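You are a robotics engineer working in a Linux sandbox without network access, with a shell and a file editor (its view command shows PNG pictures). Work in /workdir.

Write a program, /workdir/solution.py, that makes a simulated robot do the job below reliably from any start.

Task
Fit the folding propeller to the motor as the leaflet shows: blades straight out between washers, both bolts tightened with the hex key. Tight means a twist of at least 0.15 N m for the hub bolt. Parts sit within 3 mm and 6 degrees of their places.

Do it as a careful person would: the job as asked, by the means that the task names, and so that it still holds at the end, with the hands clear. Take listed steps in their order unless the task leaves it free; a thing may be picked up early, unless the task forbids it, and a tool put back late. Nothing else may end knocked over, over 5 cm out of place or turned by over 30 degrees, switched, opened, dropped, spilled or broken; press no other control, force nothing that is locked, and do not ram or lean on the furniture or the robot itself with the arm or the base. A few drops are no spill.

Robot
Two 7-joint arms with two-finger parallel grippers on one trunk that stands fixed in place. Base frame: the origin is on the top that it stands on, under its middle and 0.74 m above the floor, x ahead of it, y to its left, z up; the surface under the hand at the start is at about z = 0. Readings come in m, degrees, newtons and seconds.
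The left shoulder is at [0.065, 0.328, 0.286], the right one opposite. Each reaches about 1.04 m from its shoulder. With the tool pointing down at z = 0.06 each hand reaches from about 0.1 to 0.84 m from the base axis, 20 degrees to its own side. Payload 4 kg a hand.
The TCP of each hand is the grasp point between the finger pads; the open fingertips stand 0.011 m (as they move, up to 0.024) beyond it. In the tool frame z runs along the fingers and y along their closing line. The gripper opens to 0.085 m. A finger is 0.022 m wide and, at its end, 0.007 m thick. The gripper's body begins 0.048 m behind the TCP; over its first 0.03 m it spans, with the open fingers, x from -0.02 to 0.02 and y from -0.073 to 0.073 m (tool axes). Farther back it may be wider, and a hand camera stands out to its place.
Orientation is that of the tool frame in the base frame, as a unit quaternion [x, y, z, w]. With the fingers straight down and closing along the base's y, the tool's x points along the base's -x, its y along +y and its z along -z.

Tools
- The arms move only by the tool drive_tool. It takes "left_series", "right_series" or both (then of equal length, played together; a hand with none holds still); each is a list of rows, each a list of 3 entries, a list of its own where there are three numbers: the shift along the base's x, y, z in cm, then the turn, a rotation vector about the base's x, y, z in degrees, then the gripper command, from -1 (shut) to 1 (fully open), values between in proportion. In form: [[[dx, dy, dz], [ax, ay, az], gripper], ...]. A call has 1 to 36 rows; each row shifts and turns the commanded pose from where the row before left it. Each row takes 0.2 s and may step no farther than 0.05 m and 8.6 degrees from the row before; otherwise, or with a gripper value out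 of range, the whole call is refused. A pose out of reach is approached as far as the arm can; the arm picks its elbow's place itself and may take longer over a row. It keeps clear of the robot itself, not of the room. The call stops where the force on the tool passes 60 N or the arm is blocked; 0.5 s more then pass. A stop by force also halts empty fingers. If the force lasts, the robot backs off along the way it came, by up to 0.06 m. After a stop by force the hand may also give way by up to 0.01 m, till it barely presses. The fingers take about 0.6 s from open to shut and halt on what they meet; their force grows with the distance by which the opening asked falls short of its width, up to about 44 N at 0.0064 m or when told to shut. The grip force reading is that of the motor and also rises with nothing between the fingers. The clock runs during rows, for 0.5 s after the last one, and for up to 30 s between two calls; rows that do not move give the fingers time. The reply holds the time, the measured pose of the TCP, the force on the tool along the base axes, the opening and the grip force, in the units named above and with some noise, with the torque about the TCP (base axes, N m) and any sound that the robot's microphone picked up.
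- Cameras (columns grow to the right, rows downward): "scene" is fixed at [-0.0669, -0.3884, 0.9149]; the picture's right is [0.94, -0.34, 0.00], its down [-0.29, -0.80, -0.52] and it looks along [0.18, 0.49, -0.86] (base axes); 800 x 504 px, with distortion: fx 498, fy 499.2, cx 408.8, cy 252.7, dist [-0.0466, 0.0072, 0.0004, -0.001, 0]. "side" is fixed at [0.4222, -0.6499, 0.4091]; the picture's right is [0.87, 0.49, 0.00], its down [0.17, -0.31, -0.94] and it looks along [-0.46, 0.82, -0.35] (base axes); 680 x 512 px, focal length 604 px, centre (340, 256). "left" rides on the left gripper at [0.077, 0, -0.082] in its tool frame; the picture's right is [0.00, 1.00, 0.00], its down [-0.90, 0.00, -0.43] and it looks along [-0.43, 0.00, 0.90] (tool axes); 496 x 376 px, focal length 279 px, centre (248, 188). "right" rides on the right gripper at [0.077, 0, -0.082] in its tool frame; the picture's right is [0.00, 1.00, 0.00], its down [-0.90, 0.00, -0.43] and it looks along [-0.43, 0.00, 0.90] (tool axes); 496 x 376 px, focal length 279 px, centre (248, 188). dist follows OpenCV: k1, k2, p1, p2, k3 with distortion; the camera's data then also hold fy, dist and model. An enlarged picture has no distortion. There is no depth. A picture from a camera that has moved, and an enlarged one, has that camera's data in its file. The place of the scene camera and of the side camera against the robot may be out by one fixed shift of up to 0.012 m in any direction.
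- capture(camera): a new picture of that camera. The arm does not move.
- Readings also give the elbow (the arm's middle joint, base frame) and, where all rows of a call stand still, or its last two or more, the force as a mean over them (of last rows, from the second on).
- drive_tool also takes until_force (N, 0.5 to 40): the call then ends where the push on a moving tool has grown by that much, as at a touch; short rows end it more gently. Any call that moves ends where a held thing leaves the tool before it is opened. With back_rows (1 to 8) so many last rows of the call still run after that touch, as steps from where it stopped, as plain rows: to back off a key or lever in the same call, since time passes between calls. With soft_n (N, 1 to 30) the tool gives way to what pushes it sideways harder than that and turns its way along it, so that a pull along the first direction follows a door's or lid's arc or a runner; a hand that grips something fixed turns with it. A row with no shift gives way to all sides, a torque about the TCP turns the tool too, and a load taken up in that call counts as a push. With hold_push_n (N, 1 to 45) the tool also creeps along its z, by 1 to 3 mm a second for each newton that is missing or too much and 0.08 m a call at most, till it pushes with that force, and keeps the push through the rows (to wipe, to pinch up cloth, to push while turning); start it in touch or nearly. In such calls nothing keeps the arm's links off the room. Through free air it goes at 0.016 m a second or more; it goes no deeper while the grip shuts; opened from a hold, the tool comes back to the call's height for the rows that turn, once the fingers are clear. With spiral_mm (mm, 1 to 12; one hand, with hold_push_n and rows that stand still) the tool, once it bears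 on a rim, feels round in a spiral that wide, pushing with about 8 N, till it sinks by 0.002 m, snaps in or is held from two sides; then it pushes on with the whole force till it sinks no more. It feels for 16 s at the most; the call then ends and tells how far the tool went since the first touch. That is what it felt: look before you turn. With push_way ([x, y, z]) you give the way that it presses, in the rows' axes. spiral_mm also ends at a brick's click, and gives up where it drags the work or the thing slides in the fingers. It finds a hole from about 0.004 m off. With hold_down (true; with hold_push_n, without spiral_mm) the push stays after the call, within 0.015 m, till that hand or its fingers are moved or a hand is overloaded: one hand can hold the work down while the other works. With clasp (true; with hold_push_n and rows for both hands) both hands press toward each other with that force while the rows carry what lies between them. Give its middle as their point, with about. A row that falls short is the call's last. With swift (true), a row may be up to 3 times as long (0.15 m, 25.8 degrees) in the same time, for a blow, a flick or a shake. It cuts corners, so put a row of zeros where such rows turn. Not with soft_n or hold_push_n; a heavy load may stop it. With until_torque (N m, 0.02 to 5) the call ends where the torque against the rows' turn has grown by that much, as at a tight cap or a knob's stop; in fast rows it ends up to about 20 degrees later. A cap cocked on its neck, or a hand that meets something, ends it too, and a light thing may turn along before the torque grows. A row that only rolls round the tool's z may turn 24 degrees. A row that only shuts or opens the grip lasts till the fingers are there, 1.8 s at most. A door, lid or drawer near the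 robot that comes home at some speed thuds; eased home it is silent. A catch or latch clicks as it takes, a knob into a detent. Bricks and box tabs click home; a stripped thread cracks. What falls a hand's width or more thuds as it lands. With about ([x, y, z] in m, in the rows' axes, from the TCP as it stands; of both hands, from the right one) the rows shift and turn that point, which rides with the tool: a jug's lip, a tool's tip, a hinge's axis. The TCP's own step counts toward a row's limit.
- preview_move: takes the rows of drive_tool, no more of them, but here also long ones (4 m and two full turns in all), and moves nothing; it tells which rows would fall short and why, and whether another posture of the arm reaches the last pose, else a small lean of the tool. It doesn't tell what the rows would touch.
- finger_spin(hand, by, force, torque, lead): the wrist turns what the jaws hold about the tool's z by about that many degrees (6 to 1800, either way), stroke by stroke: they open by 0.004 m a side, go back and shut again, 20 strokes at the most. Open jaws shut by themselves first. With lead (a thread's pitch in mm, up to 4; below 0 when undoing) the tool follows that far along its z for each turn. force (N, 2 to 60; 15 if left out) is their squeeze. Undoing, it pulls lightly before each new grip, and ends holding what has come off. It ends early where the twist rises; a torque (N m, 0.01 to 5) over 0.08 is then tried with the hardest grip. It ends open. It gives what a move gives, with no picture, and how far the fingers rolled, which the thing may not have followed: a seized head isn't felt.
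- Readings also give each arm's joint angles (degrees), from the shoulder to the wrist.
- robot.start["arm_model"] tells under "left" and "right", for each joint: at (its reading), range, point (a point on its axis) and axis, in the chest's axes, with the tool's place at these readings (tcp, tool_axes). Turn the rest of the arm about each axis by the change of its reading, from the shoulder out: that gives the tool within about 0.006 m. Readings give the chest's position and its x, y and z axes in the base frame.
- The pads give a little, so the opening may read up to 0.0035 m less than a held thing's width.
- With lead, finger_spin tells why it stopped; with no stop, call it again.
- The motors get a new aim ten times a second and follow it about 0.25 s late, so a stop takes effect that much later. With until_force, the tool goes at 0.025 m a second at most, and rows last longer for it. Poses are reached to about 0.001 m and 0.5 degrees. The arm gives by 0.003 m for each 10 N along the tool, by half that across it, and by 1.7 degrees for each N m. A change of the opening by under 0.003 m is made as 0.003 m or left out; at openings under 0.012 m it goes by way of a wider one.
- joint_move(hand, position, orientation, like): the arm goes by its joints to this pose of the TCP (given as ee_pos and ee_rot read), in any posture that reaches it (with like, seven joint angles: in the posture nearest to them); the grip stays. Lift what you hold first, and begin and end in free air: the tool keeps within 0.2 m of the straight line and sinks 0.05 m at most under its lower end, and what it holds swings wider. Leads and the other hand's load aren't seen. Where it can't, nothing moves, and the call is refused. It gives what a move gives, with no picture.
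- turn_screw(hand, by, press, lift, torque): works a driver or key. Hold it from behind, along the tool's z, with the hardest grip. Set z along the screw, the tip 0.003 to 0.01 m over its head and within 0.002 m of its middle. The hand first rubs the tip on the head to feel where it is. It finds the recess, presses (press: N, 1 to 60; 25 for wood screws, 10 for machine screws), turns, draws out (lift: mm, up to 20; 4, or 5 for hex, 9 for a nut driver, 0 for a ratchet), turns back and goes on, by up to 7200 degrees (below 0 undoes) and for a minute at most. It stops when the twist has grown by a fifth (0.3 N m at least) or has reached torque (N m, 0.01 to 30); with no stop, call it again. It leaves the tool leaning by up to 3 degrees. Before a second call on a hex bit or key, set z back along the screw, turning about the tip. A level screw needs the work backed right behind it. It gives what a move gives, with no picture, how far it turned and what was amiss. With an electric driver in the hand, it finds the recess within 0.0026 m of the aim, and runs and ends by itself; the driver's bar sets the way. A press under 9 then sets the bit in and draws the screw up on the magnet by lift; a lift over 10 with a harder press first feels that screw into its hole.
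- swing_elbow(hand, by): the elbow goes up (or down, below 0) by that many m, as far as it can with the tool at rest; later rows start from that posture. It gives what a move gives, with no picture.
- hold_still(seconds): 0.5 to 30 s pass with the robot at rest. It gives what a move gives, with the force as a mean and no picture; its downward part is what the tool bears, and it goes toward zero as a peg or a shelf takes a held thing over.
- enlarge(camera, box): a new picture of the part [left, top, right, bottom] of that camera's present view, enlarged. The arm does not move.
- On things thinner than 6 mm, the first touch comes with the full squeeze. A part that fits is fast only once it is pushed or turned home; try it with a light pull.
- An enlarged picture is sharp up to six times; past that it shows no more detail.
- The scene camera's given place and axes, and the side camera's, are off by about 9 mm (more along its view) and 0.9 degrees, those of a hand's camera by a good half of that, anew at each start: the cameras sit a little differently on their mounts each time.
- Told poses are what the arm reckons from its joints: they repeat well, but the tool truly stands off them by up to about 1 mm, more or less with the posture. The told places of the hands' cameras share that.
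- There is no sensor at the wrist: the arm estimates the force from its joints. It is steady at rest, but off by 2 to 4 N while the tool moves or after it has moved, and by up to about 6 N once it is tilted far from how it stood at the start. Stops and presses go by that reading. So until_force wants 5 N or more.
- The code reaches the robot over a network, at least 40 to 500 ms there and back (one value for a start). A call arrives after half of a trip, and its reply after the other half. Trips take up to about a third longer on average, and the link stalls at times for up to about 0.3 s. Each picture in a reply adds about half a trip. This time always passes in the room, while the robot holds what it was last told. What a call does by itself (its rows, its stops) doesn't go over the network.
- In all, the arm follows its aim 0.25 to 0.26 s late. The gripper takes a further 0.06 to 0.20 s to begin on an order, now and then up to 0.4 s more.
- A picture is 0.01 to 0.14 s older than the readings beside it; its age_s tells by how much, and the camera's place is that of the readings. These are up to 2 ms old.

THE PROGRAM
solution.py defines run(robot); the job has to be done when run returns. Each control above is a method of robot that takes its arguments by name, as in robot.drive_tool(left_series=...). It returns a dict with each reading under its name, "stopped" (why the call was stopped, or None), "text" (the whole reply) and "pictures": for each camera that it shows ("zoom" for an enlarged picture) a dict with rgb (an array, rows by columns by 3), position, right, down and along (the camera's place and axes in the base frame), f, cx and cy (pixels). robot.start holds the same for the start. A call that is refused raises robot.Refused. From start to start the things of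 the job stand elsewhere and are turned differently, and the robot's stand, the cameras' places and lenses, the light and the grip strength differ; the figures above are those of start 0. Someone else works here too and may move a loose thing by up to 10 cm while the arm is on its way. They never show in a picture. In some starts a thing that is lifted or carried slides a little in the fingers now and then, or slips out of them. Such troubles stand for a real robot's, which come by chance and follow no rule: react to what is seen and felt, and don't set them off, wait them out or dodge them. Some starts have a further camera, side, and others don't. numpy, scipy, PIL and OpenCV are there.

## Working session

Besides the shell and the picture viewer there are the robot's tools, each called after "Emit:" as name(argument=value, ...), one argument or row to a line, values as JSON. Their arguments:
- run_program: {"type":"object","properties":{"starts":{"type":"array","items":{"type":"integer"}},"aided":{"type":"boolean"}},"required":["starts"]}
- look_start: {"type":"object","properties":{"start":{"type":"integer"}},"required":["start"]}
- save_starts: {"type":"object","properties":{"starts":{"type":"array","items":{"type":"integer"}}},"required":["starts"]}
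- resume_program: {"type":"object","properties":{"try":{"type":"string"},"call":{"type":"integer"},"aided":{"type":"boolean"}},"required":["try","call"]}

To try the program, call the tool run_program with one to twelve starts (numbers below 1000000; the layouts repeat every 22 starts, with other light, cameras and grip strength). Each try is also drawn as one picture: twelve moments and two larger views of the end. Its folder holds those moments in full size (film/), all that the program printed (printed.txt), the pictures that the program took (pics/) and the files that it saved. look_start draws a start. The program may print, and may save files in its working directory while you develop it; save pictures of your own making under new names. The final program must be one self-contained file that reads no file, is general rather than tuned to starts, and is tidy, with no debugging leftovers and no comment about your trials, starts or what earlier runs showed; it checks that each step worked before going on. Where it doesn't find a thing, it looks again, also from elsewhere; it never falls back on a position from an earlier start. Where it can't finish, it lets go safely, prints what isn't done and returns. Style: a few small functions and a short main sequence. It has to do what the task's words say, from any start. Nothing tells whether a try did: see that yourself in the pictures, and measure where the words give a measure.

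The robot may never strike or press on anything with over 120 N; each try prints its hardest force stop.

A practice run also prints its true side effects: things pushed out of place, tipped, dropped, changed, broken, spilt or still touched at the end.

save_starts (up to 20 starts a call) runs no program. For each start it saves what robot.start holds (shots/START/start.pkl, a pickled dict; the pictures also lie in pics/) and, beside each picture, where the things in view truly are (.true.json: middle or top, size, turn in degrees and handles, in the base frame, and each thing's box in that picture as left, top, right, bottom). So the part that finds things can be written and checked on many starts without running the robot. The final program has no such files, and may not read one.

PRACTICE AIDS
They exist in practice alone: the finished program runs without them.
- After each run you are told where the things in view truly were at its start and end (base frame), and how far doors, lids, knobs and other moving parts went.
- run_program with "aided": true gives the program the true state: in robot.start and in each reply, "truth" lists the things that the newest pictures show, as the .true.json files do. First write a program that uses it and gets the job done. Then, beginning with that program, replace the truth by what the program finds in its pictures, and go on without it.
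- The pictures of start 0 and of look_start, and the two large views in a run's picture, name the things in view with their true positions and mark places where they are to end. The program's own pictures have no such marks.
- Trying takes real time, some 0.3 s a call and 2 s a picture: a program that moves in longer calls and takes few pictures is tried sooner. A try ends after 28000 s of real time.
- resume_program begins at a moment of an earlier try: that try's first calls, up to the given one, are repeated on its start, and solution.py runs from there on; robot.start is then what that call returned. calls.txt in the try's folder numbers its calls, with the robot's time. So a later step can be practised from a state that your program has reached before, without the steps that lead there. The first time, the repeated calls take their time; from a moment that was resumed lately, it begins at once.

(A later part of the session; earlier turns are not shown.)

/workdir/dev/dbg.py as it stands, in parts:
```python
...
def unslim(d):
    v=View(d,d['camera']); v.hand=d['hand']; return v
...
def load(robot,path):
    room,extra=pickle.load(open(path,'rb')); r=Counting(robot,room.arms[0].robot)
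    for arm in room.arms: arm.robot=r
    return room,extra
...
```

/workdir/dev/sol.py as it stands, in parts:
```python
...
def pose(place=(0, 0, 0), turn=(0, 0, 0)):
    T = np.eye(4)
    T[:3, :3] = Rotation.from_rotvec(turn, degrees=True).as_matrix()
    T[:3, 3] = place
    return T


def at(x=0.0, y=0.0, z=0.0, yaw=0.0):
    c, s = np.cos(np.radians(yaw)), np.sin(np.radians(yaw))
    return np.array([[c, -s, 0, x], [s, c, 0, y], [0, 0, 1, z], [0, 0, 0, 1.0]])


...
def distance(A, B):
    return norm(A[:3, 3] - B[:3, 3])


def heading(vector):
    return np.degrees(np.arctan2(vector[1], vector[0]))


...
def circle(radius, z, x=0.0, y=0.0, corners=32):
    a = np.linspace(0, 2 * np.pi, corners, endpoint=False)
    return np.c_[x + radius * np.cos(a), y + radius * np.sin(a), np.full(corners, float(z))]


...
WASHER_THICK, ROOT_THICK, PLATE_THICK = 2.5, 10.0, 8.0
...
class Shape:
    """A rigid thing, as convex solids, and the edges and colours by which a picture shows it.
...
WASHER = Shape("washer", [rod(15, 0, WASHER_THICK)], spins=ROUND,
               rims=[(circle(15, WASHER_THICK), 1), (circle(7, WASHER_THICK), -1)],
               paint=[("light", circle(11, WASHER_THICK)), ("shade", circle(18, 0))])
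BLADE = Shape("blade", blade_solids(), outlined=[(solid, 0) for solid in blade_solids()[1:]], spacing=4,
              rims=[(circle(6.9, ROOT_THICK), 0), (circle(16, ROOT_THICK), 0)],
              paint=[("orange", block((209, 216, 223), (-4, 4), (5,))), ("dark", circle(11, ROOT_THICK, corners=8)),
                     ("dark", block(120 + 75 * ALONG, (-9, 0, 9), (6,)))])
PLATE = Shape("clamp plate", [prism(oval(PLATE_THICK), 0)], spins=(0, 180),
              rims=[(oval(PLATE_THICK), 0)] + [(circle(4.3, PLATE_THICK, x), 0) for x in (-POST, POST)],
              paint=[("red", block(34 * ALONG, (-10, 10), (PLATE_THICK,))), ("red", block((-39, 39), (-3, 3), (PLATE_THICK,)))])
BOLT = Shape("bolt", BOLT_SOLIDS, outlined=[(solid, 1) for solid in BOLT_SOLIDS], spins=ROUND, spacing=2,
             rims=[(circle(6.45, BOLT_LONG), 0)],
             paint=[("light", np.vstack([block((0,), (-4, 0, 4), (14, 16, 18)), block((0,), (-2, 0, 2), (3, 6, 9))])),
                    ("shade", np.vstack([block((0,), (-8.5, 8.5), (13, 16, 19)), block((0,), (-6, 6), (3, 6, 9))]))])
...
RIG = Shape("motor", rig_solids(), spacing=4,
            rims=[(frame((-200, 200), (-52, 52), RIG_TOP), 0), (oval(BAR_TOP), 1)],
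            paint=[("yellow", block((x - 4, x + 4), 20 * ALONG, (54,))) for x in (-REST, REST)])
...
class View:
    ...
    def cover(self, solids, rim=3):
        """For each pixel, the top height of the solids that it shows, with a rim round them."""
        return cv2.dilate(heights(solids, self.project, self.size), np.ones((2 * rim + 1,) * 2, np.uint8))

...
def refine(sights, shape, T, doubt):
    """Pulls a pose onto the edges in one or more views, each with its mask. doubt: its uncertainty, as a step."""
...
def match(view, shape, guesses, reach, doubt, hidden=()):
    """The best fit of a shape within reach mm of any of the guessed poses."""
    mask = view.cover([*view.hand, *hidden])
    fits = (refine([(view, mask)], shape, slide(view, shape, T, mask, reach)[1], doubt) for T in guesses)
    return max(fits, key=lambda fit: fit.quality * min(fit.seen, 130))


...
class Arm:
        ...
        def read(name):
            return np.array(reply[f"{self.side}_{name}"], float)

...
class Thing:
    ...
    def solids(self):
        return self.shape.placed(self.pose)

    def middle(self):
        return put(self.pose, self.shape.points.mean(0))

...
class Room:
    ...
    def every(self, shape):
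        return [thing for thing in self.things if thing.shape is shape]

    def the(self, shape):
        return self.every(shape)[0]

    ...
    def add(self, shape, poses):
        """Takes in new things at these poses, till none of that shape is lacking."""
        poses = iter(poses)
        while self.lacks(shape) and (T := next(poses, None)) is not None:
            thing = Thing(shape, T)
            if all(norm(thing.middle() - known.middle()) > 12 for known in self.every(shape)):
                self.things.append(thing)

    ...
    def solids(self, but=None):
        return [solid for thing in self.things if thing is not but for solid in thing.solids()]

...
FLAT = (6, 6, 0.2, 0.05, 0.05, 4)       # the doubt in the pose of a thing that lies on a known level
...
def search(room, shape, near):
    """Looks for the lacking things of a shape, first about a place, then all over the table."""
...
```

```bash
cd /workdir; awk '/STEP 9 /,/STEP 20 /' runs/065_start16/trace.txt | grep -v -E "turn |off \[|feel True short .* z (7[3-9]|8)" | cut -c1-150 | head -110
```

```text
[147] STEP 9 fit a blade 3 t 341 cpu 23
[147]  pick blade r m-0.0 t25 yaw-158 at [304.  53.  -0.] w 32 44
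[157]    #29 look_again blade q0.80 n225 [ 2.  -0.6 -0.1 -0.  -0.  -0.1] TRUE-seen [-1.1  0.2  0.8] yaw -0.1 tilt 0.0
[160]    feel False short 0.5 F [ 2.  2. -2.] 
[162]    gap 31.9
[162]  set r m-4.3 t25 yaw-90 at [145. 224.  55.]
[166]    #30 line_up posts q0.80 n56 [ 0.1 -0.7  0.   0.   0.   0. ] 
[167]    #31 check_hold blade q0.90 n168 [-0.3 -0.   0.3  3.3  0.7  0. ] TRUE-seen [-0.4 -0.7  6.2] yaw 0.2 tilt 1.0
[169]    feel False short 1.1 F [2. 1. 1.] z 54.6
[173]    #32 look_again blade q0.85 n164 [-0.2 -0.  -0.   0.   0.  -0.3] TRUE-seen [-0.4 -0.5  0.2] yaw 0.4 tilt 1.0
[173] STEP 10 fit a blade 4 t 395 cpu 23
[173]  pick blade r m-1.6 t35 yaw29 at [ 179. -122.   -0.] w 32 44
[177]    #33 look_again blade q0.77 n226 [ 2.2 -0.6 -0.1  0.  -0.  -0.1] TRUE-seen [-0.1  0.   0.8] yaw -0.5 tilt 0.0
[180]    feel False short 0.1 F [-0. -1.  0.] 
[182]    gap 31.9
[182]  set r m-1.7 t35 yaw-90 at [145. 277.  55.]
[182]    no level route
[188]    aside 20
[190]    #34 line_up posts q0.83 n60 [-0.2  0.  -0.   0.   0.   0. ] 
[191]    #35 check_hold blade q0.97 n208 [ 0.1 -0.4 -0.5 -1.4 -1.1 -0. ] TRUE-seen [0.4 0.3 1.7] yaw 0.1 tilt 1.0
[193]    feel False short 0.5 F [3. 1. 0.] z 54.0
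[197]    #36 look_again blade q0.88 n163 [-0.3  0.8 -0.   0.  -0.  -0.1] TRUE-seen [-0.2  0.1  0.2] yaw 0.2 tilt 1.0
[197] STEP 11 fit a washer 5 t 458 cpu 38
[197]  pick washer l m-0.9 t25 yaw120 at [198. 626.  15.] w 30 42.0
[207]    #37 look_again washer q1.00 n131 [-0.1 -0.3  0.1  0.   0.  -0. ] TRUE-seen [ 0.5 -0.3 -0.5] yaw -89.9 tilt 0.0
[210]    feel False short -0.3 F [-1. -0.  2.] 
[212]    gap 28.3
[212]  set l m-3.9 t25 yaw-45 at [145. 223.  68.]
[217]    #38 line_up posts q0.93 n56 [ 0.9  0.3 -0.  -0.   0.   0. ] 
[218]    #39 check_hold washer q0.69 n154 [-0.1  0.6  0.  -1.8 -0.5  0. ] TRUE-seen [-0.6  0.4 -0.7] yaw -27.7 tilt 0.0
[220]    feel False short 0.4 F [-1.  2.  2.] z 66.9
[224]    #40 look_again washer q0.99 n134 [ 0.1  0.2  0.3 -0.  -0.   0. ] TRUE-seen [-1.1 -0.4 -0. ] yaw -25.9 tilt 0.0
[224] STEP 12 fit a washer 6 t 515 cpu 40
[224]  pick washer l m-2.7 t45 yaw-30 at [244. 626.  15.] w 30 42.0
[229]    #41 look_again washer q0.98 n146 [0.8 0.3 0.2 0.  0.  0. ] TRUE-seen [-0.2 -0.9 -0.5] yaw -90.0 tilt 0.0
[232]    feel False short 0.0 F [-0.  1.  3.] 
[234]    gap 28.3
[234]  set l m-6.1 t45 yaw-45 at [146. 277.  68.]
[236]    aside 20
[238]    #42 line_up posts q0.74 n42 [-0.7  0.7 -0.  -0.   0.  -0. ] 
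[239]    #43 check_hold washer q0.86 n154 [ 0.3  0.1  0.   2.1 -0.8  0. ] TRUE-seen [-0.1 -0.3  0.3] yaw -61.0 tilt 0.0
[241]    feel False short 0.1 F [ 0. -1.  4.] z 66.6
[245]    #44 look_again washer q1.00 n140 [-0.4 -0.3  0.4  0.   0.  -0. ] TRUE-seen [-0.1 -0.6 -0.1] yaw -62.9 tilt 0.0
[245] STEP 13 fit a clamp plate 7 t 563 cpu 43
[245]  pick clamp plate l m-6.0 t45 yaw-17 at [162. 515.  -0.] w 34 46
[248]    #45 look_again clamp plate q0.83 n218 [-0.  -1.  -0.2 -0.  -0.   1.2] TRUE-seen [-0.3  0.1  0.2] yaw -0.4 tilt 0.0
[250]    feel False short -0.1 F [1. 1. 1.] 
[252]    gap 34.0
[252]  set l m-9.9 t45 yaw-90 at [145. 251.  67.]
[254]    aside 40
[256]    #46 line_up posts q0.84 n45 [ 0.2 -1.1  0.   0.   0.  -0. ] 
[257]    #47 check_hold clamp plate q0.60 n202 [-0.6  1.2 -0.2  0.8  0.8  0.5] TRUE-seen [-0.2 -1.7 -3. ] yaw -1.6 tilt 11.0
[259]    feel False short 0.8 F [-4.  1.  4.] z 66.9
[262]    #48 look_again clamp plate q0.89 n233 [-0.3 -0.2  0.2  0.  -0.  -0.5] TRUE-seen [-0.3  0.5 -0.2] yaw -0.4 tilt 1.0
[262] STEP 14 fit a bolt 8 t 595 cpu 45
[262]  pick bolt l m-1.4 t25 yaw60 at [155. 575.   5.] w 13 25.0
[267]    #49 look_again bolt q0.93 n121 [-0.1  0.3 -0.   0.  -0.   0. ] TRUE-seen [ 0.4 -0.7 -0. ] yaw -89.8 tilt 0.0
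[270]    feel False short -0.4 F [-1.  1. -0.] 
[272]    gap 11.1
[272]  set l m-3.3 t25 yaw-46 at [145. 223.  68.]
[277]    #50 line_up clamp plate q0.89 n136 [ 0.2  0.3 -0.   0.   0.  -0.5] TRUE-seen [-0.4  0.2 -0.2] yaw 0.1 tilt 1.0
[278]    #51 check_hold bolt q0.91 n65 [-0.1  0.1  0.  -0.  -0.  -0. ] TRUE-seen [-0.8 -0.3 -0.3] yaw 29.5 tilt 0.0
[280]    feel False short 1.7 F [2. 2. 5.] z 68.9
[284]    #52 look_again bolt q0.99 n121 [ 0.8  0.4  0.2  0.   0.  -0. ] TRUE-seen [-0.7 -0.2 -0.3] yaw 30.1 tilt 0.0
[284] STEP 15 fit a bolt 9 t 646 cpu 46
[284]  pick bolt l m-2.7 t45 yaw-0 at [155. 626.   5.] w 13 25.0
[289]    #53 look_again bolt q0.84 n121 [ 0.3 -0.  -0.1  0.  -0.  -0. ] TRUE-seen [ 0.2 -0.6  0. ] yaw -89.8 tilt 0.0
[292]    feel False short 0.3 F [1. 0. 2.] 
[294]    gap 13.2
[294]  set l m-5.9 t45 yaw-1 at [146. 277.  68.]
[294]    no level route
[298]    aside 20
[300]    #54 line_up clamp plate q0.80 n132 [ 0.   0.4 -0.   0.   0.   0.6] TRUE-seen [-0.4 -0.2 -0.2] yaw -0.5 tilt 1.0
[301]    #55 check_hold bolt q0.85 n91 [ 0.2  0.3  0.   0.1 -0.1 -0. ] TRUE-seen [-0.4  0.2  0.8] yaw -89.6 tilt 0.0
[303]    feel False short 1.6 F [ 1. -0.  3.] z 68.8
[307]    #56 look_again bolt q1.00 n121 [-0.3  0.2  0.2  0.  -0.   0. ] TRUE-seen [-0.4 -0.5 -0.3] yaw -89.5 tilt 0.0
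[307] STEP 16 tighten a bolt 10 t 720 cpu 61
[307]  pick hex key l m-10.3 t-25 yaw-90 at [ 94. 600.   5.] w 18 30.0
[310]    #57 look_again hex key q0.74 n136 [ 1.1 -0.6 -0.  -0.   0.   0.2] TRUE-seen [0.1 0.2 0. ] yaw -0.4 tilt 0.0
[313]    feel False short 0.2 F [-1.  1. -0.] 
[315]    gap 18.1
[320]    #58 line_up clamp plate q0.94 n126 [-0.2  0.3 -0.   0.   0.   0.5] TRUE-seen [-0.3 -0.6 -0.2] yaw -0.9 tilt 1.0
[322]    #59 check_key_hold held key q0.95 n165 [-0.3  0.3  0.1  0.2  0.1 -0.8] TRUE-seen [-0.  -0.2  0.6] yaw 0.8 tilt 0.0
[330]    #60 find_head bolt head q1.00 n67 [ 0.6  0.1  0.  -0.   0.  -0. ] 
[330]  tighten 60 [145.9 277.7] floor 75.2 top 88.5
[447]   bears True M 0.02
[447]  tight True
[450]    aside 20
[452]    #61 line_up clamp plate q0.90 n127 [ 0.9 -0.1 -0.   0.   0.  -0.5] TRUE-seen [-1.1 -0.5 -0.2] yaw -0.4 tilt 0.0
[454]    #62 check_key_hold held key q0.97 n163 [-0.1 -1.2 -0.2  0.  -0.3  0.5] TRUE-seen [-0.   0.1  0.5] yaw 0.5 tilt 0.0
[462]    #63 find_head bolt head q1.00 n67 [-0.2  0.3  0.  -0.   0.  -0. ] 
[462]  tighten 180 [145.7 223.8] floor 75.2 top 89.3
[508]   bears True M 0.08
[508]  tight True
[509]  set l m-10.3 t-25 yaw-90 at [ 95. 600.   5.]
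[514]    #64 line_up bores q1.00 n40 [ 0.3 -0.3  0.   0.  -0.  -0. ] 
[516]    #65 check_key_hold held key q0.96 n164 [ 0.3 -0.7 -1.7  1.  -0.3  0.1] TRUE-seen [ 0.9  0.4 -0. ] yaw 0.3 tilt 1.0
[518]    feel False short 0.9 F [-1. -1.  5.] z 4.9
[522]    #66 look_again hex key q0.73 n139 [ 0.5  0.1 -0.1 -0.   0.   0.1] TRUE-seen [ 0.  -0.5  0.1] yaw -0.4 tilt 0.0
[522]  inspect
[526]    #67 look_down_on clamp plate q0.88 n181 [-0.1  0.4 -0.   0.   0.   0.6] TRUE-seen [-1.  -0.9 -0.1] yaw -0.0 tilt 1.0
[528]    #68 look_down_on blade q0.37 n227 [ 1.7 -2.   0.   0.   0.  -1.5] TRUE-seen [2.2 1.1 4.2] yaw -2.3 tilt 2.0
[531]    #69 look_down_on blade q0.34 n224 [ 2.   1.1 -0.  -0.   0.   0.1] TRUE-seen [ 5.  -2.1  4.3] yaw -3.9 tilt 2.0
[537]    #70 look_down_on blade q0.37 n228 [ 2.6  0.9 -0.  -0.  -0.  -1.4] TRUE-seen [ 1.5 -1.8  4.2] yaw -2.4 tilt 2.0
[538]    #71 swung q0.90 n586 [-0.   0.4 -0.   1.2 -0.7 -3.6] TRUE-seen [ 0.1 -0.9  2. ] yaw -0.2 tilt 2.0
[543]    #72 look_down_on blade q0.92 n226 [ 0.8  1.3 -0.1  0.  -0.  -0.1] TRUE-seen [-1.  -1.8  0.3] yaw 0.5 tilt 0.0
[543]  inspected [1, 2, 3, 5, 6, 7, 8, 9, 10]
[543] STEP 17 fit a blade 4 t 1304 cpu 73
[543]  swing left askew -3.7 tilt 34
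[556]    #73 look_down_on blade q0.34 n209 [ 0.7 -1.4 -0.  -0.   0.  -1.5] TRUE-seen [2.6 1.4 4.2] yaw -2.4 tilt 2.0
```

```bash
cd /workdir; cat dev/ov.py; python3 dev/ov.py 065_start17 33 35 39 41; ls runs/065_start16/pics | head; cat dev/o12.py
```

```text
import sys,glob,lib
run=glob.glob('/workdir/runs/'+sys.argv[1])[0]
fs=[glob.glob(run+'/dbg/%03d_*.jpg'%int(n))[0] for n in sys.argv[2:]]
lib.mont(fs,3 if len(fs)>4 else 2,size=(660,500))
000_left.json
000_left.png
000_right.json
000_right.png
000_scene.json
000_scene.png
000_side.json
000_side.png
003_left.json
003_left.png
import pickle,glob,re,sys,sol,dbg,time
from sol import *
rows=[]; t0=time.time()
fs=sorted(glob.glob('../runs/05[6-9]*/dbg/*_washer.pkl')+glob.glob('../runs/06*/dbg/*_washer.pkl'))
k=0
for f in fs:
    d=pickle.load(open(f,'rb'))
    if 'pixel' not in d: continue
    if '059_start12' in f:
        k+=1
        if k%5: continue
    v=dbg.unslim(d['view'])
    ts=[t for t in d['truth'] if 'washer' in t['name'] and 'carton' not in t['name'] and norm(v.project(1000*np.array(t['centre']))-d['pixel'])/v.scale(1000*np.array(t['centre']))<18]
    sure,T=stray_fit(v,WASHER,d['pixel'],d['solids'])
    if ts:
        t=ts[0]; e=norm(put(T,(0,0,1.25))-1000*np.array(t['centre']))
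        rows.append((f[8:-11],v.focal,min(t['tilt'],180-t['tilt']),slant(T),e,sure))
    else: rows.append((f[8:-11],v.focal,-1,slant(T),0,sure))
print(len(rows),time.time()-t0)
for big in (0,1):
    R=[r for r in rows if (r[1]>900)==big]
    good=[r for r in R if r[2]>=0]
    print('close' if big else 'far',len(good),'wrong slant',sum(abs(r[2]-r[3])>8 for r in good),'err>2.2',sum(r[4]>2.2 for r in good),'sure',np.percentile([r[5] for r in good],[0,10,50]).round(2),'false',np.sort([r[5] for r in R if r[2]<0])[::-1][:8].round(2))
    if big or len(sys.argv)>1:
        for r in good:
            if abs(r[2]-r[3])>8 or r[4]>2.2 or r[5]<.62 or r[2]>10: print('  %s f%.0f true %.0f got %.0f err %.1f sure %.2f'%r)
```

View /tmp/a.png

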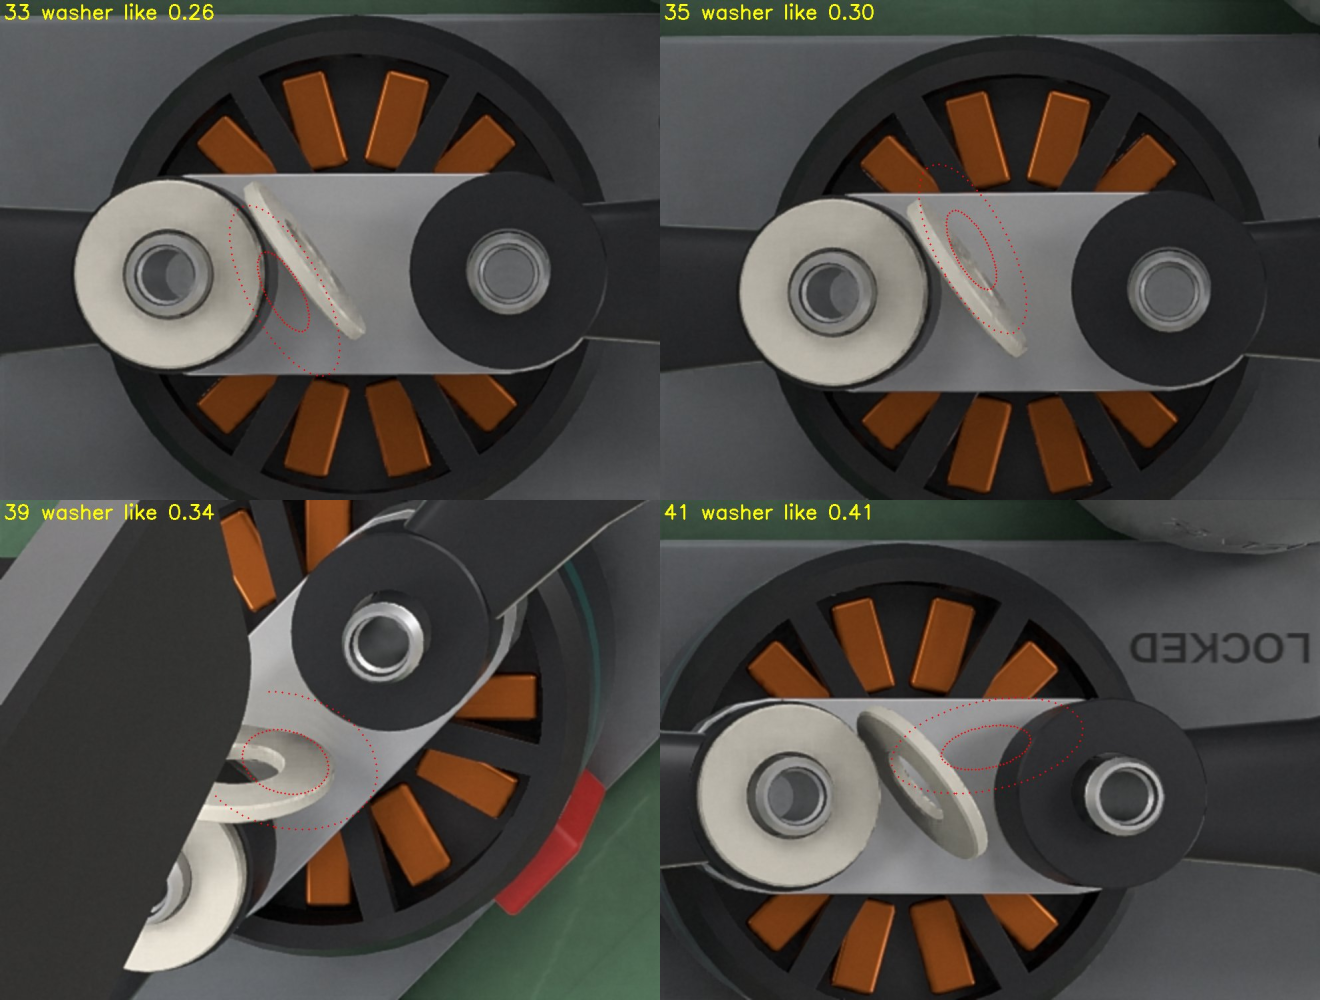

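```bash
cd /workdir/dev; cat > t1.py <<'EOF'
import pickle,glob,sys,sol,dbg
from sol import *
run=sys.argv[1]
room,_=pickle.load(open(f'../runs/{run}/state_{sys.argv[2]}.pkl','rb'))
for f in sorted(glob.glob(f'../runs/{run}/dbg/*.pkl')):
    n=int(f.split('/')[-1][:3])
    if n<int(sys.argv[3]) or n>int(sys.argv[4]): continue
    d=pickle.load(open(f,'rb'))
    if not isinstance(d,dict): continue
    v=dbg.unslim(d['view']); out=[]
    for b in room.every(BLADE):
        hid=[s for t in room.things if t.step and t.shape in (PLATE,WASHER,BOLT) and t.middle()[2]>60 for s in t.solids()]
        mask=v.cover(v.hand+hid)
        fits=[refine([(v,mask)],BLADE,b.pose@at(yaw=y),(.5,.5,.3,1,1,3)) for y in (-4,-2,0,2,4)]
        fit=max(fits,key=lambda f:f.quality)
        out.append('step %s q%.2f n%d yaw %.1f'%(b.step,fit.quality,fit.seen,heading(fit.pose[:,0])) if fit.seen>25 else '-')
    print(f.split('/')[-1],out)
EOF
python3 t1.py 065_start16 16 36 72; echo; python3 t1.py 065_start15 9 10 72 | grep -v "'-', '-'"; grep look_down ../runs/065_start15/trace.txt | cut -c1-150
```

```text
036_blade.pkl ['-', 'step 4 q1.00 n88 yaw 90.0']
037_washer.pkl ['-', '-']
038_posts.pkl ['-', 'step 4 q0.81 n37 yaw 93.5']
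039_washer.pkl ['-', '-']
040_washer.pkl ['step 3 q0.88 n40 yaw -91.7', '-']
041_washer.pkl ['-', '-']
042_posts.pkl ['-', 'step 4 q0.85 n39 yaw 89.6']
043_washer.pkl ['-', 'step 4 q0.54 n28 yaw 89.7']
044_washer.pkl ['-', 'step 4 q0.83 n41 yaw 88.2']
045_clamp_plate.pkl ['-', 'step 4 q1.00 n92 yaw 89.7']
046_posts.pkl ['-', '-']
047_clamp_plate.pkl ['-', 'step 4 q0.95 n55 yaw 87.1']
048_clamp_plate.pkl ['-', '-']
049_bolt.pkl ['-', '-']
050_clamp_plate.pkl ['-', 'step 4 q0.83 n52 yaw 85.9']
051_bolt.pkl ['-', '-']
052_bolt.pkl ['step 3 q0.82 n49 yaw -91.8', '-']
053_bolt.pkl ['-', '-']
054_clamp_plate.pkl ['step 3 q0.96 n50 yaw -90.6', 'step 4 q0.97 n38 yaw 88.2']
055_bolt.pkl ['-', 'step 4 q0.93 n41 yaw 85.9']
056_bolt.pkl ['-', 'step 4 q0.88 n58 yaw 86.0']
057_hex_key.pkl ['-', 'step 4 q0.76 n79 yaw 86.1']
058_clamp_plate.pkl ['step 3 q1.00 n47 yaw -90.1', 'step 4 q0.88 n50 yaw 87.6']
059_held_key.pkl ['-', '-']
060_bolt_head.pkl ['-', '-']
061_clamp_plate.pkl ['step 3 q0.89 n76 yaw -90.2', '-']
062_held_key.pkl ['step 3 q0.95 n107 yaw -90.2', '-']
063_bolt_head.pkl ['step 3 q1.00 n59 yaw -89.9', '-']
064_bores.pkl ['-', '-']
065_held_key.pkl ['-', 'step 4 q0.88 n134 yaw 86.4']
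066_hex_key.pkl ['-', 'step 4 q1.00 n78 yaw 86.2']
067_clamp_plate.pkl ['step 3 q0.79 n28 yaw -91.8', 'step 4 q0.71 n28 yaw 84.7']
068_blade.pkl ['-', 'step 4 q0.97 n233 yaw 86.3']
069_blade.pkl ['-', 'step 4 q0.87 n223 yaw 85.9']
070_blade.pkl ['-', 'step 4 q0.88 n227 yaw 86.2']
072_blade.pkl ['step 3 q0.95 n226 yaw -90.4', '-']

011_posts.pkl ['step 3 q0.26 n42 yaw 93.9', '-']
012_washer.pkl ['step 3 q0.02 n42 yaw 91.0', '-']
013_washer.pkl ['step 3 q0.06 n35 yaw 95.6', '-']
017_washer.pkl ['-', 'step 4 q0.00 n40 yaw -94.2']
019_posts.pkl ['step 3 q0.36 n28 yaw 94.9', '-']
020_blade.pkl ['step 3 q0.33 n46 yaw 95.2', '-']
021_blade.pkl ['step 3 q0.89 n66 yaw 91.3', '-']
024_blade.pkl ['-', 'step 4 q0.55 n64 yaw -89.5']
025_blade.pkl ['-', 'step 4 q0.98 n85 yaw -90.1']
028_washer.pkl ['step 3 q1.00 n33 yaw 90.3', '-']
029_washer.pkl ['step 3 q0.95 n37 yaw 90.3', '-']
033_washer.pkl ['-', 'step 4 q0.97 n30 yaw -88.4']
036_clamp_plate.pkl ['-', 'step 4 q0.32 n34 yaw -90.0']
039_clamp_plate.pkl ['step 3 q1.00 n26 yaw 92.0', '-']
041_bolt.pkl ['-', 'step 4 q0.81 n43 yaw -88.5']
043_clamp_plate.pkl ['step 3 q1.00 n28 yaw 90.8', '-']
045_bolt.pkl ['step 3 q0.94 n31 yaw 90.7', '-']
047_clamp_plate.pkl ['step 3 q0.91 n53 yaw 91.5', 'step 4 q0.98 n46 yaw -90.5']
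048_held_key.pkl ['-', 'step 4 q0.23 n30 yaw -95.7']
049_bolt_head.pkl ['step 3 q0.97 n61 yaw 90.7', '-']
050_clamp_plate.pkl ['-', 'step 4 q0.97 n35 yaw -90.4']
051_held_key.pkl ['-', 'step 4 q0.97 n112 yaw -90.4']
052_held_key.pkl ['-', 'step 4 q0.94 n97 yaw -90.1']
053_held_key.pkl ['-', 'step 4 q0.81 n78 yaw -90.1']
054_bolt_head.pkl ['-', 'step 4 q0.94 n54 yaw -89.9']
058_clamp_plate.pkl ['step 3 q0.85 n27 yaw 91.3', 'step 4 q0.79 n28 yaw -90.0']
059_blade.pkl ['-', 'step 4 q0.96 n227 yaw -90.2']
060_blade.pkl ['step 3 q0.95 n230 yaw 91.6', '-']
[515]    #58 look_down_on clamp plate q0.75 n181 [ 0.4  0.3 -0.1 -0.  -0.  -0.1] TRUE-seen [-0.5  0.2 -0.9] yaw -0.0 tilt 0.0
[517]    #59 look_down_on blade q0.95 n224 [ 0.7  1.6 -0.1  0.  -0.  -0.1] TRUE-seen [ 0.3 -1.3  0.3] yaw 0.2 tilt 0.0
[519]    #60 look_down_on blade q0.91 n228 [ 0.1 -1.6 -0.1 -0.   0.   0.2] TRUE-seen [-0.1  2.4  0.3] yaw 0.5 tilt 0.0
```

```bash
cd /workdir; awk '/STEP 17 /,0' runs/065_start16/trace.txt | grep -E "swing|swung|STOPPED|TEXT|!!" | cut -c1-130 | head -24; sed -n '/STEP 2 /,/search washer/p' runs/065_start13/trace.txt | cut -c1-170; grep -E "^ *(6[5-9]|70|8[4-9]|90)\b" runs/065_start13/calls.txt | cut -c1-260
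```

```text
[543]  swing left askew -3.7 tilt 34
[566]    #76 swung q0.90 n583 [-1.   0.8 -0.   1.4 -0.9 -3.8] TRUE-seen [ 0.1 -0.4  1.6] yaw -0.1 tilt 2.0
[566]  swing left askew -3.8 tilt 34
[591]    #80 swung q0.90 n585 [-1.   0.6 -0.1  1.5 -0.8 -3.8] TRUE-seen [-0.  -0.2  1.5] yaw -0.1 tilt 2.0
[591]  swing left askew -3.8 tilt 34
[622]    #84 swung q0.89 n584 [-1.   0.8 -0.   1.3 -0.8 -3.9] TRUE-seen [ 0.9 -0.4  1.8] yaw -0.1 tilt 2.0
[622]  swing left askew -3.8 tilt 24
[647]    #88 swung q0.90 n588 [-0.8  0.9 -0.3  1.3 -0.8 -4. ] TRUE-seen [ 0.6 -0.5  2. ] yaw 0.0 tilt 2.0
[647]  swing left askew -3.9 tilt 24
[672]    #92 swung q0.92 n577 [-0.7  0.9 -0.1  1.4 -1.1 -4.2] TRUE-seen [ 0.1 -0.5  1.7] yaw 0.2 tilt 2.0
[672]  swing left askew -4.1 tilt 44
[697]    #96 swung q0.93 n577 [-0.8  1.1 -0.1  1.4 -1.  -4.5] TRUE-seen [ 0.5 -0.6  1.5] yaw -0.4 tilt 2.0
[697]  swing left askew -4.5 tilt 44
[722]    #100 swung q0.91 n581 [-0.8  0.9 -0.2  1.3 -0.5 -4.8] TRUE-seen [-0.1 -0.4  1.9] yaw -0.1 tilt 2.0
[722]  swing left askew -4.8 tilt 44
[744]    #104 swung q0.93 n516 [-1.   0.9 -0.   1.1 -0.7 -5. ] TRUE-seen [ 0.7 -0.4  2. ] yaw 0.1 tilt 2.0
[744]  swing left askew -5.0 tilt 44
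[766]    #108 swung q0.92 n581 [-0.6  1.1 -0.2  1.5 -0.6 -5.3] TRUE-seen [-0.3 -1.5  1.5] yaw 0.4 tilt 2.0
[766]  swing left askew -5.3 tilt 23
[788]    #112 swung q0.93 n567 [-0.7  0.5  0.1  1.3 -0.4 -5.7] TRUE-seen [ 0.1 -0.8  1.6] yaw -0.2 tilt 2.0
[788]  swing left askew -5.7 tilt 34
[813]    #116 swung q0.92 n560 [-0.8  0.8 -0.2  1.1 -0.8 -6.3] TRUE-seen [ 0.1 -1.1  2.1] yaw 0.4 tilt 2.0
[813]  swing left askew -6.3 tilt 34
[849]    #120 swung q0.91 n588 [-0.2  0.8 -0.3  1.  -1.  -6.8] TRUE-seen [-0.4 -1.   2.5] yaw -0.1 tilt 2.0
[77] STEP 2 fit a washer 1 t 168 cpu 14
[77]  pick washer l m-5.2 t25 yaw-150 at [ 130. -118.    8.] w 30 37
[83]    #25 look_again washer q0.97 n187 [ 0.7 -0.4 -0.1 -0.  -0.  -0. ] 
[86]    feel True short 5.4 F [-1.  0.  1.] 
[89]    gap 27.5
[89]  set l m-7.2 t25 yaw-15 at [ 146. -276.   55.]
[90] STOPPED joint_move stopped (left hand): the held thing left the tool; the commanded pose is now the measured one
[90] !! in travel : a washer is lost
[90] search washer [ 128. -137.   76.]
65 150.8 s drive_tool
66 152.3 s drive_tool
67 155.8 s drive_tool
68 156.7 s drive_tool
69 159.0 s drive_tool
70 160.0 s drive_tool
84 191.4 s drive_tool
85 192.9 s drive_tool
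86 196.7 s drive_tool
87 197.6 s drive_tool
88 199.7 s drive_tool
89 201.6 s drive_tool
90 204.0 s joint_move
```

```bash
cd /workdir; sed -n '/STEP 2 /,/STEP 4 /p' runs/065_start15/trace.txt | cut -c1-150; cd dev; cat > t2.py <<'EOF'
import pickle,glob,sys,sol,dbg,re
from sol import *
for run in sorted(glob.glob('../runs/06[05]*')+glob.glob('../runs/059*')):
    out=[]
    for k in range(0,40):
        try: room,_=pickle.load(open(f'{run}/state_{k}.pkl','rb'))
        except Exception: break
        out.append('%.1f'%((heading(room.the(RIG).pose[:,0]))%180-90))
    b=[(t.step,round(heading(t.pose[:,0])%180-90,1)) for t in room.every(BLADE)]
    print(run[8:],' '.join(out[:16]),b)
EOF
python3 t2.py
```

```text
[86] STEP 2 fit a blade 3 t 182 cpu 10
[86]  pick blade l m-16.7 t-30 yaw17 at [  5. 566.  -0.] w 32 44
[90]    #18 look_again blade q0.75 n232 [-0.9  0.9  0.1  0.  -0.  -0. ] TRUE-seen [ 0.3 -0.3  0.6] yaw -0.5 tilt 0.0
[93]    feel False short -0.2 F [ 1. -0.  4.] 
[95]    gap 31.6
[95]  set l m-17.1 t-30 yaw110 at [155. 276.  54.]
[102]    #19 line_up posts q0.95 n60 [-0.7  0.4  0.   0.   0.   0. ] 
[103]    #20 check_hold blade q0.35 n180 [ 0.3 -0.4  2.  -0.6 -1.2 -0. ] TRUE-seen [-0.7  0.5 -8.5] yaw 0.9 tilt 5.0
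[105]    feel False short 1.0 F [ 1. -1.  5.] z 54.5
[109]    #21 look_again blade q0.84 n156 [-0.3  0.1  0.  -0.  -0.   1.3] TRUE-seen [-0.4  0.8  0.2] yaw 0.7 tilt 0.0
[109] STEP 3 fit a blade 4 t 232 cpu 15
[109]  pick blade l m-0.3 t25 yaw113 at [168. 637.  -0.] w 32 44
[113]    #22 look_again blade q0.83 n222 [-1.1  1.3  0.   0.  -0.  -0.3] TRUE-seen [-0.  -1.   0.7] yaw -0.2 tilt 0.0
[116]    feel False short -0.3 F [ 2. -0.  2.] 
[118]    gap 32.0
[118]  set l m-4.5 t25 yaw-90 at [154. 223.  54.]
[124]    #23 line_up posts q1.00 n56 [ 0.3 -0.1  0.   0.   0.   0. ] 
[125]    #24 check_hold blade q0.92 n172 [-0.   0.8  0.2  3.   1.1  0.3] TRUE-seen [-0.3 -0.3  4.7] yaw -0.2 tilt 1.0
[127]    feel False short 1.4 F [1. 1. 5.] z 54.9
[131]    #25 look_again blade q0.86 n162 [-0.2 -0.7  0.  -0.   0.  -0.2] TRUE-seen [0.8 0.3 0.2] yaw 0.1 tilt 0.0
[131] STEP 4 fit a washer 5 t 282 cpu 21
059_start1 -0.1 -0.7 -0.8 -0.8 -0.8 -0.8 -0.8 -0.8 -0.8 -0.8 -0.8 -0.8 -0.8 -0.8 -0.8 -0.8 [(4, np.float64(-0.7)), (3, np.float64(-0.8))]
059_start10 0.0 0.1 0.1 0.1 0.1 0.1 0.1 0.1 0.1 0.1 0.1 0.1 0.1 0.2 0.2 0.2 [(4, np.float64(-0.0)), (3, np.float64(0.3))]
059_start11 0.1 -0.1 -0.1 -0.1 -0.1 -0.1 -0.1 0.1 0.1 0.1 0.1 [(4, np.float64(-0.1)), (3, np.float64(-0.3))]
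059_start12 -0.0 -0.0 -0.0 -0.0 -0.1 -0.1 -0.1 -0.1 0.1 0.1 0.1 0.1 0.1 0.1 0.1 0.1 [(4, np.float64(0.2)), (3, np.float64(0.0))]
059_start7 0.1 0.1 0.1 0.1 0.1 0.1 0.1 0.1 0.1 0.1 0.1 0.1 0.1 0.1 0.1 0.1 [(4, np.float64(0.2)), (3, np.float64(-1.2))]
059_start8 -0.1 -0.1 0.6 0.6 0.6 0.6 0.6 0.6 0.6 0.2 0.2 0.2 0.2 0.2 0.3 0.3 [(4, np.float64(0.9)), (3, np.float64(0.5))]
060_start13 -0.2 -0.2 [(None, np.float64(63.2)), (None, np.float64(-70.4))]
060_start14 0.2 0.2 0.2 0.2 0.2 0.2 0.2 0.2 0.2 0.2 0.2 [(3, np.float64(0.0)), (4, np.float64(0.1))]
060_start15 -0.1 -0.1 -0.1 -0.1 [(None, np.float64(22.4)), (None, np.float64(85.0))]
060_start16 -0.1 -0.1 -0.0 -0.1 -0.0 0.4 0.4 0.1 0.1 0.1 0.1 0.1 0.1 0.1 [(3, np.float64(0.7)), (4, np.float64(-0.1))]
060_start17 -0.2 0.0 0.0 0.0 0.0 [(None, np.float64(28.6)), (None, np.float64(39.4))]
060_start18 0.0 0.1 0.1 0.2 0.1 0.2 0.2 0.2 0.2 0.2 [(3, np.float64(0.2)), (4, np.float64(-0.5))]
065_start13 -0.1 -0.1 -0.1 [(None, np.float64(63.2)), (None, np.float64(-70.4))]
065_start15 -0.1 0.0 0.1 0.1 0.1 0.1 0.1 0.1 0.1 0.1 [(3, np.float64(1.3)), (4, np.float64(-0.1))]
065_start16 -0.1 -0.1 -0.1 -0.1 -0.1 -0.1 -0.1 -0.1 -0.1 -0.1 -0.1 -0.1 -0.1 -0.1 -0.1 -0.1 [(3, np.float64(-0.5)), (None, np.float64(-7.7))]
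065_start17 -0.1 -0.1 -0.0 -0.0 -0.0 -0.0 [(3, np.float64(-0.0)), (4, np.float64(-0.4))]
065_start19 0.0 0.0 -0.1 -0.1 -0.1 -0.1 -0.1 -0.1 -0.1 -0.1 [(3, np.float64(-0.5)), (4, np.float64(-0.1))]
065_start4 0.0 0.0 0.0 0.0 -0.0 -0.0 -0.0 0.1 0.1 0.1 [(3, np.float64(-0.2)), (4, np.float64(0.3))]
```

```bash
cd /workdir; python3 - <<'EOF'
import glob,re,numpy as np
for f in sorted(glob.glob('runs/05[4-9]*/trace.txt')+glob.glob('runs/06[05]*/trace.txt')):
    L=open(f).read().split('\n'); last=None;w=None;why=''
    for i,l in enumerate(L):
        if ' pick washer' in l: w=l.split('w 30')[-1].strip()
        if 'DROP' in l: why='DROP'
        if '!! in' in l: why+=l.split('!! in ')[1].split(' ')[0]+('*' if 'left the tool' in ''.join(L[i-3:i]) else '')
        if 'STEP' in l: why=''
        m=re.search(r'search washer \[(.*)\]',l)
        if m: last=np.array(m[1].split(),float)
        m=re.search(r'found \[([^\]]*)\] slant (\d+)',l)
        if m and last is not None:
            p=np.array(m[1].split(),float)
            if '*' in why and 'DROP' not in why: print(f[5:-10],w,why,last,p,'d %.0f'%np.hypot(*(p-last)[:2]),'sl',m[2])
            last=None
EOF
```

```text
056_start3 42.0 travel* [ 152. -395.  148.] [ 128. -595.    6.] d 201 sl 0
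056_start3 37 travel* [ 182. -665.   72.] [ 182. -745.    1.] d 80 sl 0
056_start3 37 pick* [ 182. -745.   19.] [ 182. -752.    1.] d 7 sl 0
056_start7 42.0 pick* [198.  74.  16.] [194.  66.  18.] d 9 sl 40
056_start7 42.0 set_down* [ 145. -277.   66.] [ 228. -239.    1.] d 91 sl 0
059_start10 42.0 travel* [151.  20. 104.] [231. -70.   7.] d 120 sl 1
059_start10 37 pick* [230. -69.  67.] [230. -68.   6.] d 1 sl 0
059_start12 42.0 travel* [205.  11.  82.] [171.  76.  12.] d 73 sl 19
059_start12 42.0 travel* [223. -76. 119.] [209. -61.   8.] d 21 sl 18
059_start12 42.0 pick* [211. -61.   6.] [211. -52.   1.] d 9 sl 0
059_start7 42.0 travel* [255.  61.  86.] [233. -17.   1.] d 81 sl 0
059_start8 42.0 travel* [ 230. -138.   97.] [ 239. -141.    9.] d 9 sl 0
060_start13 42.0 pick* [198.  76.  77.] [217.  66.  11.] d 21 sl 22
065_start13 42.0 travel* [ 199. -159.  101.] [ 137. -116.    9.] d 75 sl 0
065_start13 37 pick* [ 137. -115.   27.] [ 130. -118.    9.] d 8 sl 0
```

```bash
cd /workdir; sed -n '/STEP 0 /,/STEP 2 /p' runs/065_start16/trace.txt | cut -c1-150; python3 dev/ov.py 065_start16 12 13 15 16
```

```text
[42] STEP 0 fit a washer 1 t 106 cpu 6
[42]  pick washer l m-0.7 t25 yaw45 at [198. 576.  15.] w 30 42.0
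[45]    #10 look_again washer q0.97 n155 [ 0.4  0.1  0.3  0.  -0.   0. ] TRUE-seen [ 0.1 -0.7 -0.6] yaw -90.0 tilt 0.0
[48]    feel False short -0.2 F [-1.  1.  2.] 
[50]    gap 30.0
[50]  set l m-4.5 t25 yaw-60 at [145. 224.  55.]
[55]    #11 line_up posts q0.89 n56 [ 0.3 -0.5  0.   0.   0.  -0. ] 
[56]    #12 check_hold washer q0.68 n164 [-0.   0.1 -0.  -0.7  5.2 -0. ] TRUE-seen [-0.8 -0.  -0.8] yaw 45.1 tilt 0.0
[58]    feel True short 1.2 F [-0.  2.  2.] z 55.2
[62]    #13 look_again washer q0.46 n127 [ 0.9 -0.9  0.  -0.  -0.   0. ] TRUE-seen [-1.4  0.7 -0.3] yaw 45.1 tilt 0.0
[62] !! in set_down : a washer is lost
[62] search washer [146. 223.  53.]
[69]    #14 stray washer 0.76 f404 [147. 223.  62.] slant 14 head -151 TRUE-seen [ -1.4   0.6 -10.1] yaw -45.1 tilt 0.0
[70]    #15 stray washer 0.72 f1114 [146. 222.  76.] slant 20 head 90 TRUE-seen [ -0.5   0.5 -23.8] yaw 75.0 tilt 0.0
[70] found [146. 222.  77.] slant 20 TRUE-seen [ -0.5   0.5 -23.8] yaw 75.0 tilt 0.0
[70]  inspect
[70]  inspected [10]
[70] STEP 1 fit a washer 1 t 164 cpu 9
[70]  pick washer r m-1.7 t6 yaw-76 at [146. 222.  76.] w 30 42.0
[80]    #16 stray washer 0.49 f1190 [146. 228.  75.] slant 26 head 153 TRUE-seen [ -0.7  -5.1 -23.2] yaw 15.6 tilt 0.0
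[80] !! in pick : the washer has moved
[80] STEP 2 fit a washer 1 t 190 cpu 9
```

View /tmp/a.png

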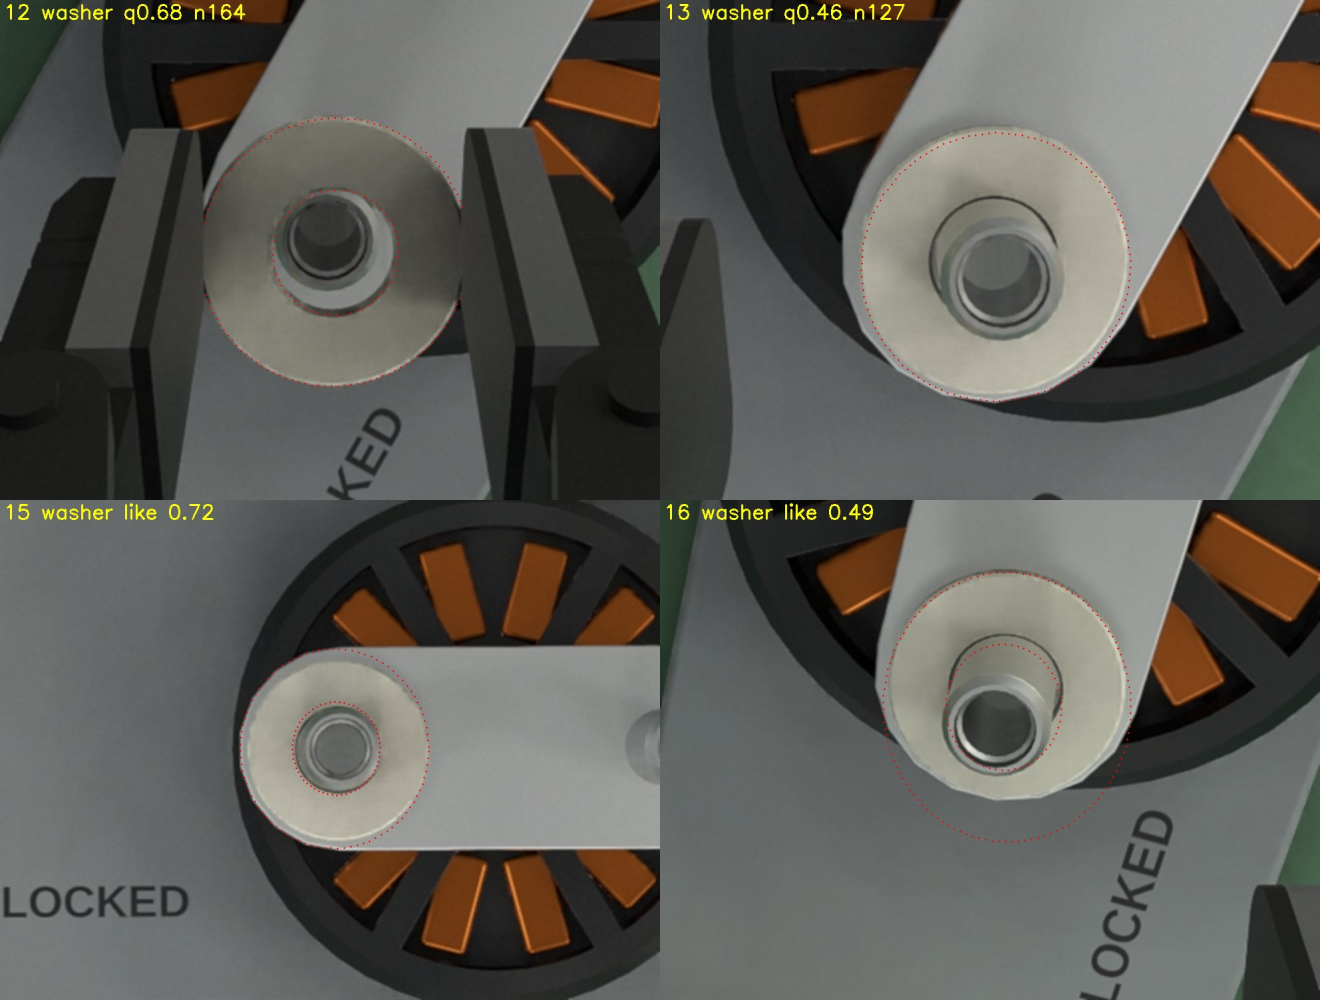

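```bash
cd /workdir/dev; cat > o13.py <<'EOF'
import pickle,glob,re,sys,sol,dbg
from sol import *
cases=[]
for f in sorted(glob.glob('../runs/0[4-9]*/dbg/*_washer.pkl')):
    d=pickle.load(open(f,'rb'))
    if 'guesses' in d and abs(d['guesses'][0][2,3]-52)<1.2 and d['reach']==8 and d['hidden'] and d['doubt'][2]<1: cases.append((f,d))
print(len(cases))
def test(name,shape,reach,doubt):
    q=[];neg=[]
    for f,d in cases:
        v=dbg.unslim(d['view']); g=d['guesses'][0]
        fit=match(v,shape,[g],reach,doubt or d['doubt'],d['hidden']); q.append((fit.quality,distance(fit.pose,g)))
    q=np.array(q); print(name,np.sort(q[:,0]).round(2)[:14],'med %.2f'%np.median(q[:,0]),'dist',np.sort(q[:,1]).round(1)[-4:])
test('now',WASHER,8,None)
W0=Shape("w",WASHER.solids,rims=[(circle(15, WASHER_THICK), 0), (circle(7, WASHER_THICK), -1)])
test('pol0',W0,8,None)
test('pol0 tight',W0,1,(.5,.5,.2,.05,.05,.01))
test('tight',WASHER,1,(.5,.5,.2,.05,.05,.01))
EOF
python3 o13.py
```

```text
57
now [0.46 0.66 0.71 0.71 0.74 0.75 0.76 0.78 0.79 0.79 0.81 0.83 0.84 0.84] med 0.92 dist [0.9 1.1 1.3 2.3]
pol0 [0.54 0.71 0.71 0.73 0.73 0.74 0.75 0.77 0.79 0.79 0.8  0.81 0.83 0.84] med 0.92 dist [0.9 1.2 1.3 2.3]
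pol0 tight [0.25 0.7  0.71 0.71 0.74 0.75 0.76 0.77 0.79 0.79 0.81 0.83 0.83 0.84] med 0.92 dist [0.8 0.8 0.9 1.1]
tight [0.26 0.71 0.71 0.74 0.75 0.76 0.78 0.78 0.79 0.79 0.82 0.83 0.84 0.84] med 0.92 dist [0.8 0.9 1.1 1.1]
```

```bash
cd /workdir/dev; cat > o14.py <<'EOF'
import pickle,glob,re,sys,sol,dbg,os
from sol import *
res={}; seen=set()
for f in sorted(glob.glob('../runs/0[5-9]*/dbg/*_washer.pkl')+glob.glob('../runs/0[5-9]*/dbg/*_bolt.pkl')):
    d=pickle.load(open(f,'rb'))
    if 'pixel' not in d or not d['truth']: continue
    key=d['view']['rgb'][::16,::16].tobytes()
    if key in seen: continue
    seen.add(key)
    v=dbg.unslim(d['view']); posts=[s for s in d['solids'] if abs(s[:,2].max()-70.3)<.25 and abs(s[:,2].min()-52)<.25]
    for p in posts:
        c=p.mean(0)[:2]
        on=[(t['name'],1000*t['centre'][2]) for t in d['truth'] if 'washer' in t['name'] and norm(1000*np.array(t['centre'][:2])-c)<3]
        blade=any(abs(s[:,2].min()-54.5)<1 and norm(s.mean(0)[:2]-c)<3 for s in d['solids'])
        if any('plate' in t['name'] and t['centre'][2]>.06 for t in d['truth']): continue
        z=64.5 if blade else 52
        fit=match(v,WASHER,[at(*c,z)],3,FLAT)
        if fit.seen>20: res.setdefault((z,any(abs(h-z-1.2)<2 for _,h in on)),[]).append(round(fit.quality,2))
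for k,q in res.items(): print(k,len(q),np.sort(q)[:12] if k[1] else np.sort(q)[::-1][:12])
EOF
python3 o14.py
```

```text
(52, False) 75 [0.57 0.49 0.47 0.45 0.45 0.44 0.44 0.44 0.43 0.43 0.41 0.41]
(52, True) 13 [0.45 0.46 0.62 0.63 0.66 0.68 0.7  0.73 0.75 0.75 0.77 0.83]
(64.5, False) 40 [0.85 0.65 0.44 0.42 0.41 0.38 0.38 0.38 0.38 0.37 0.37 0.36]
(64.5, True) 32 [0.62 0.67 0.7  0.74 0.76 0.77 0.78 0.78 0.79 0.8  0.81 0.81]
```

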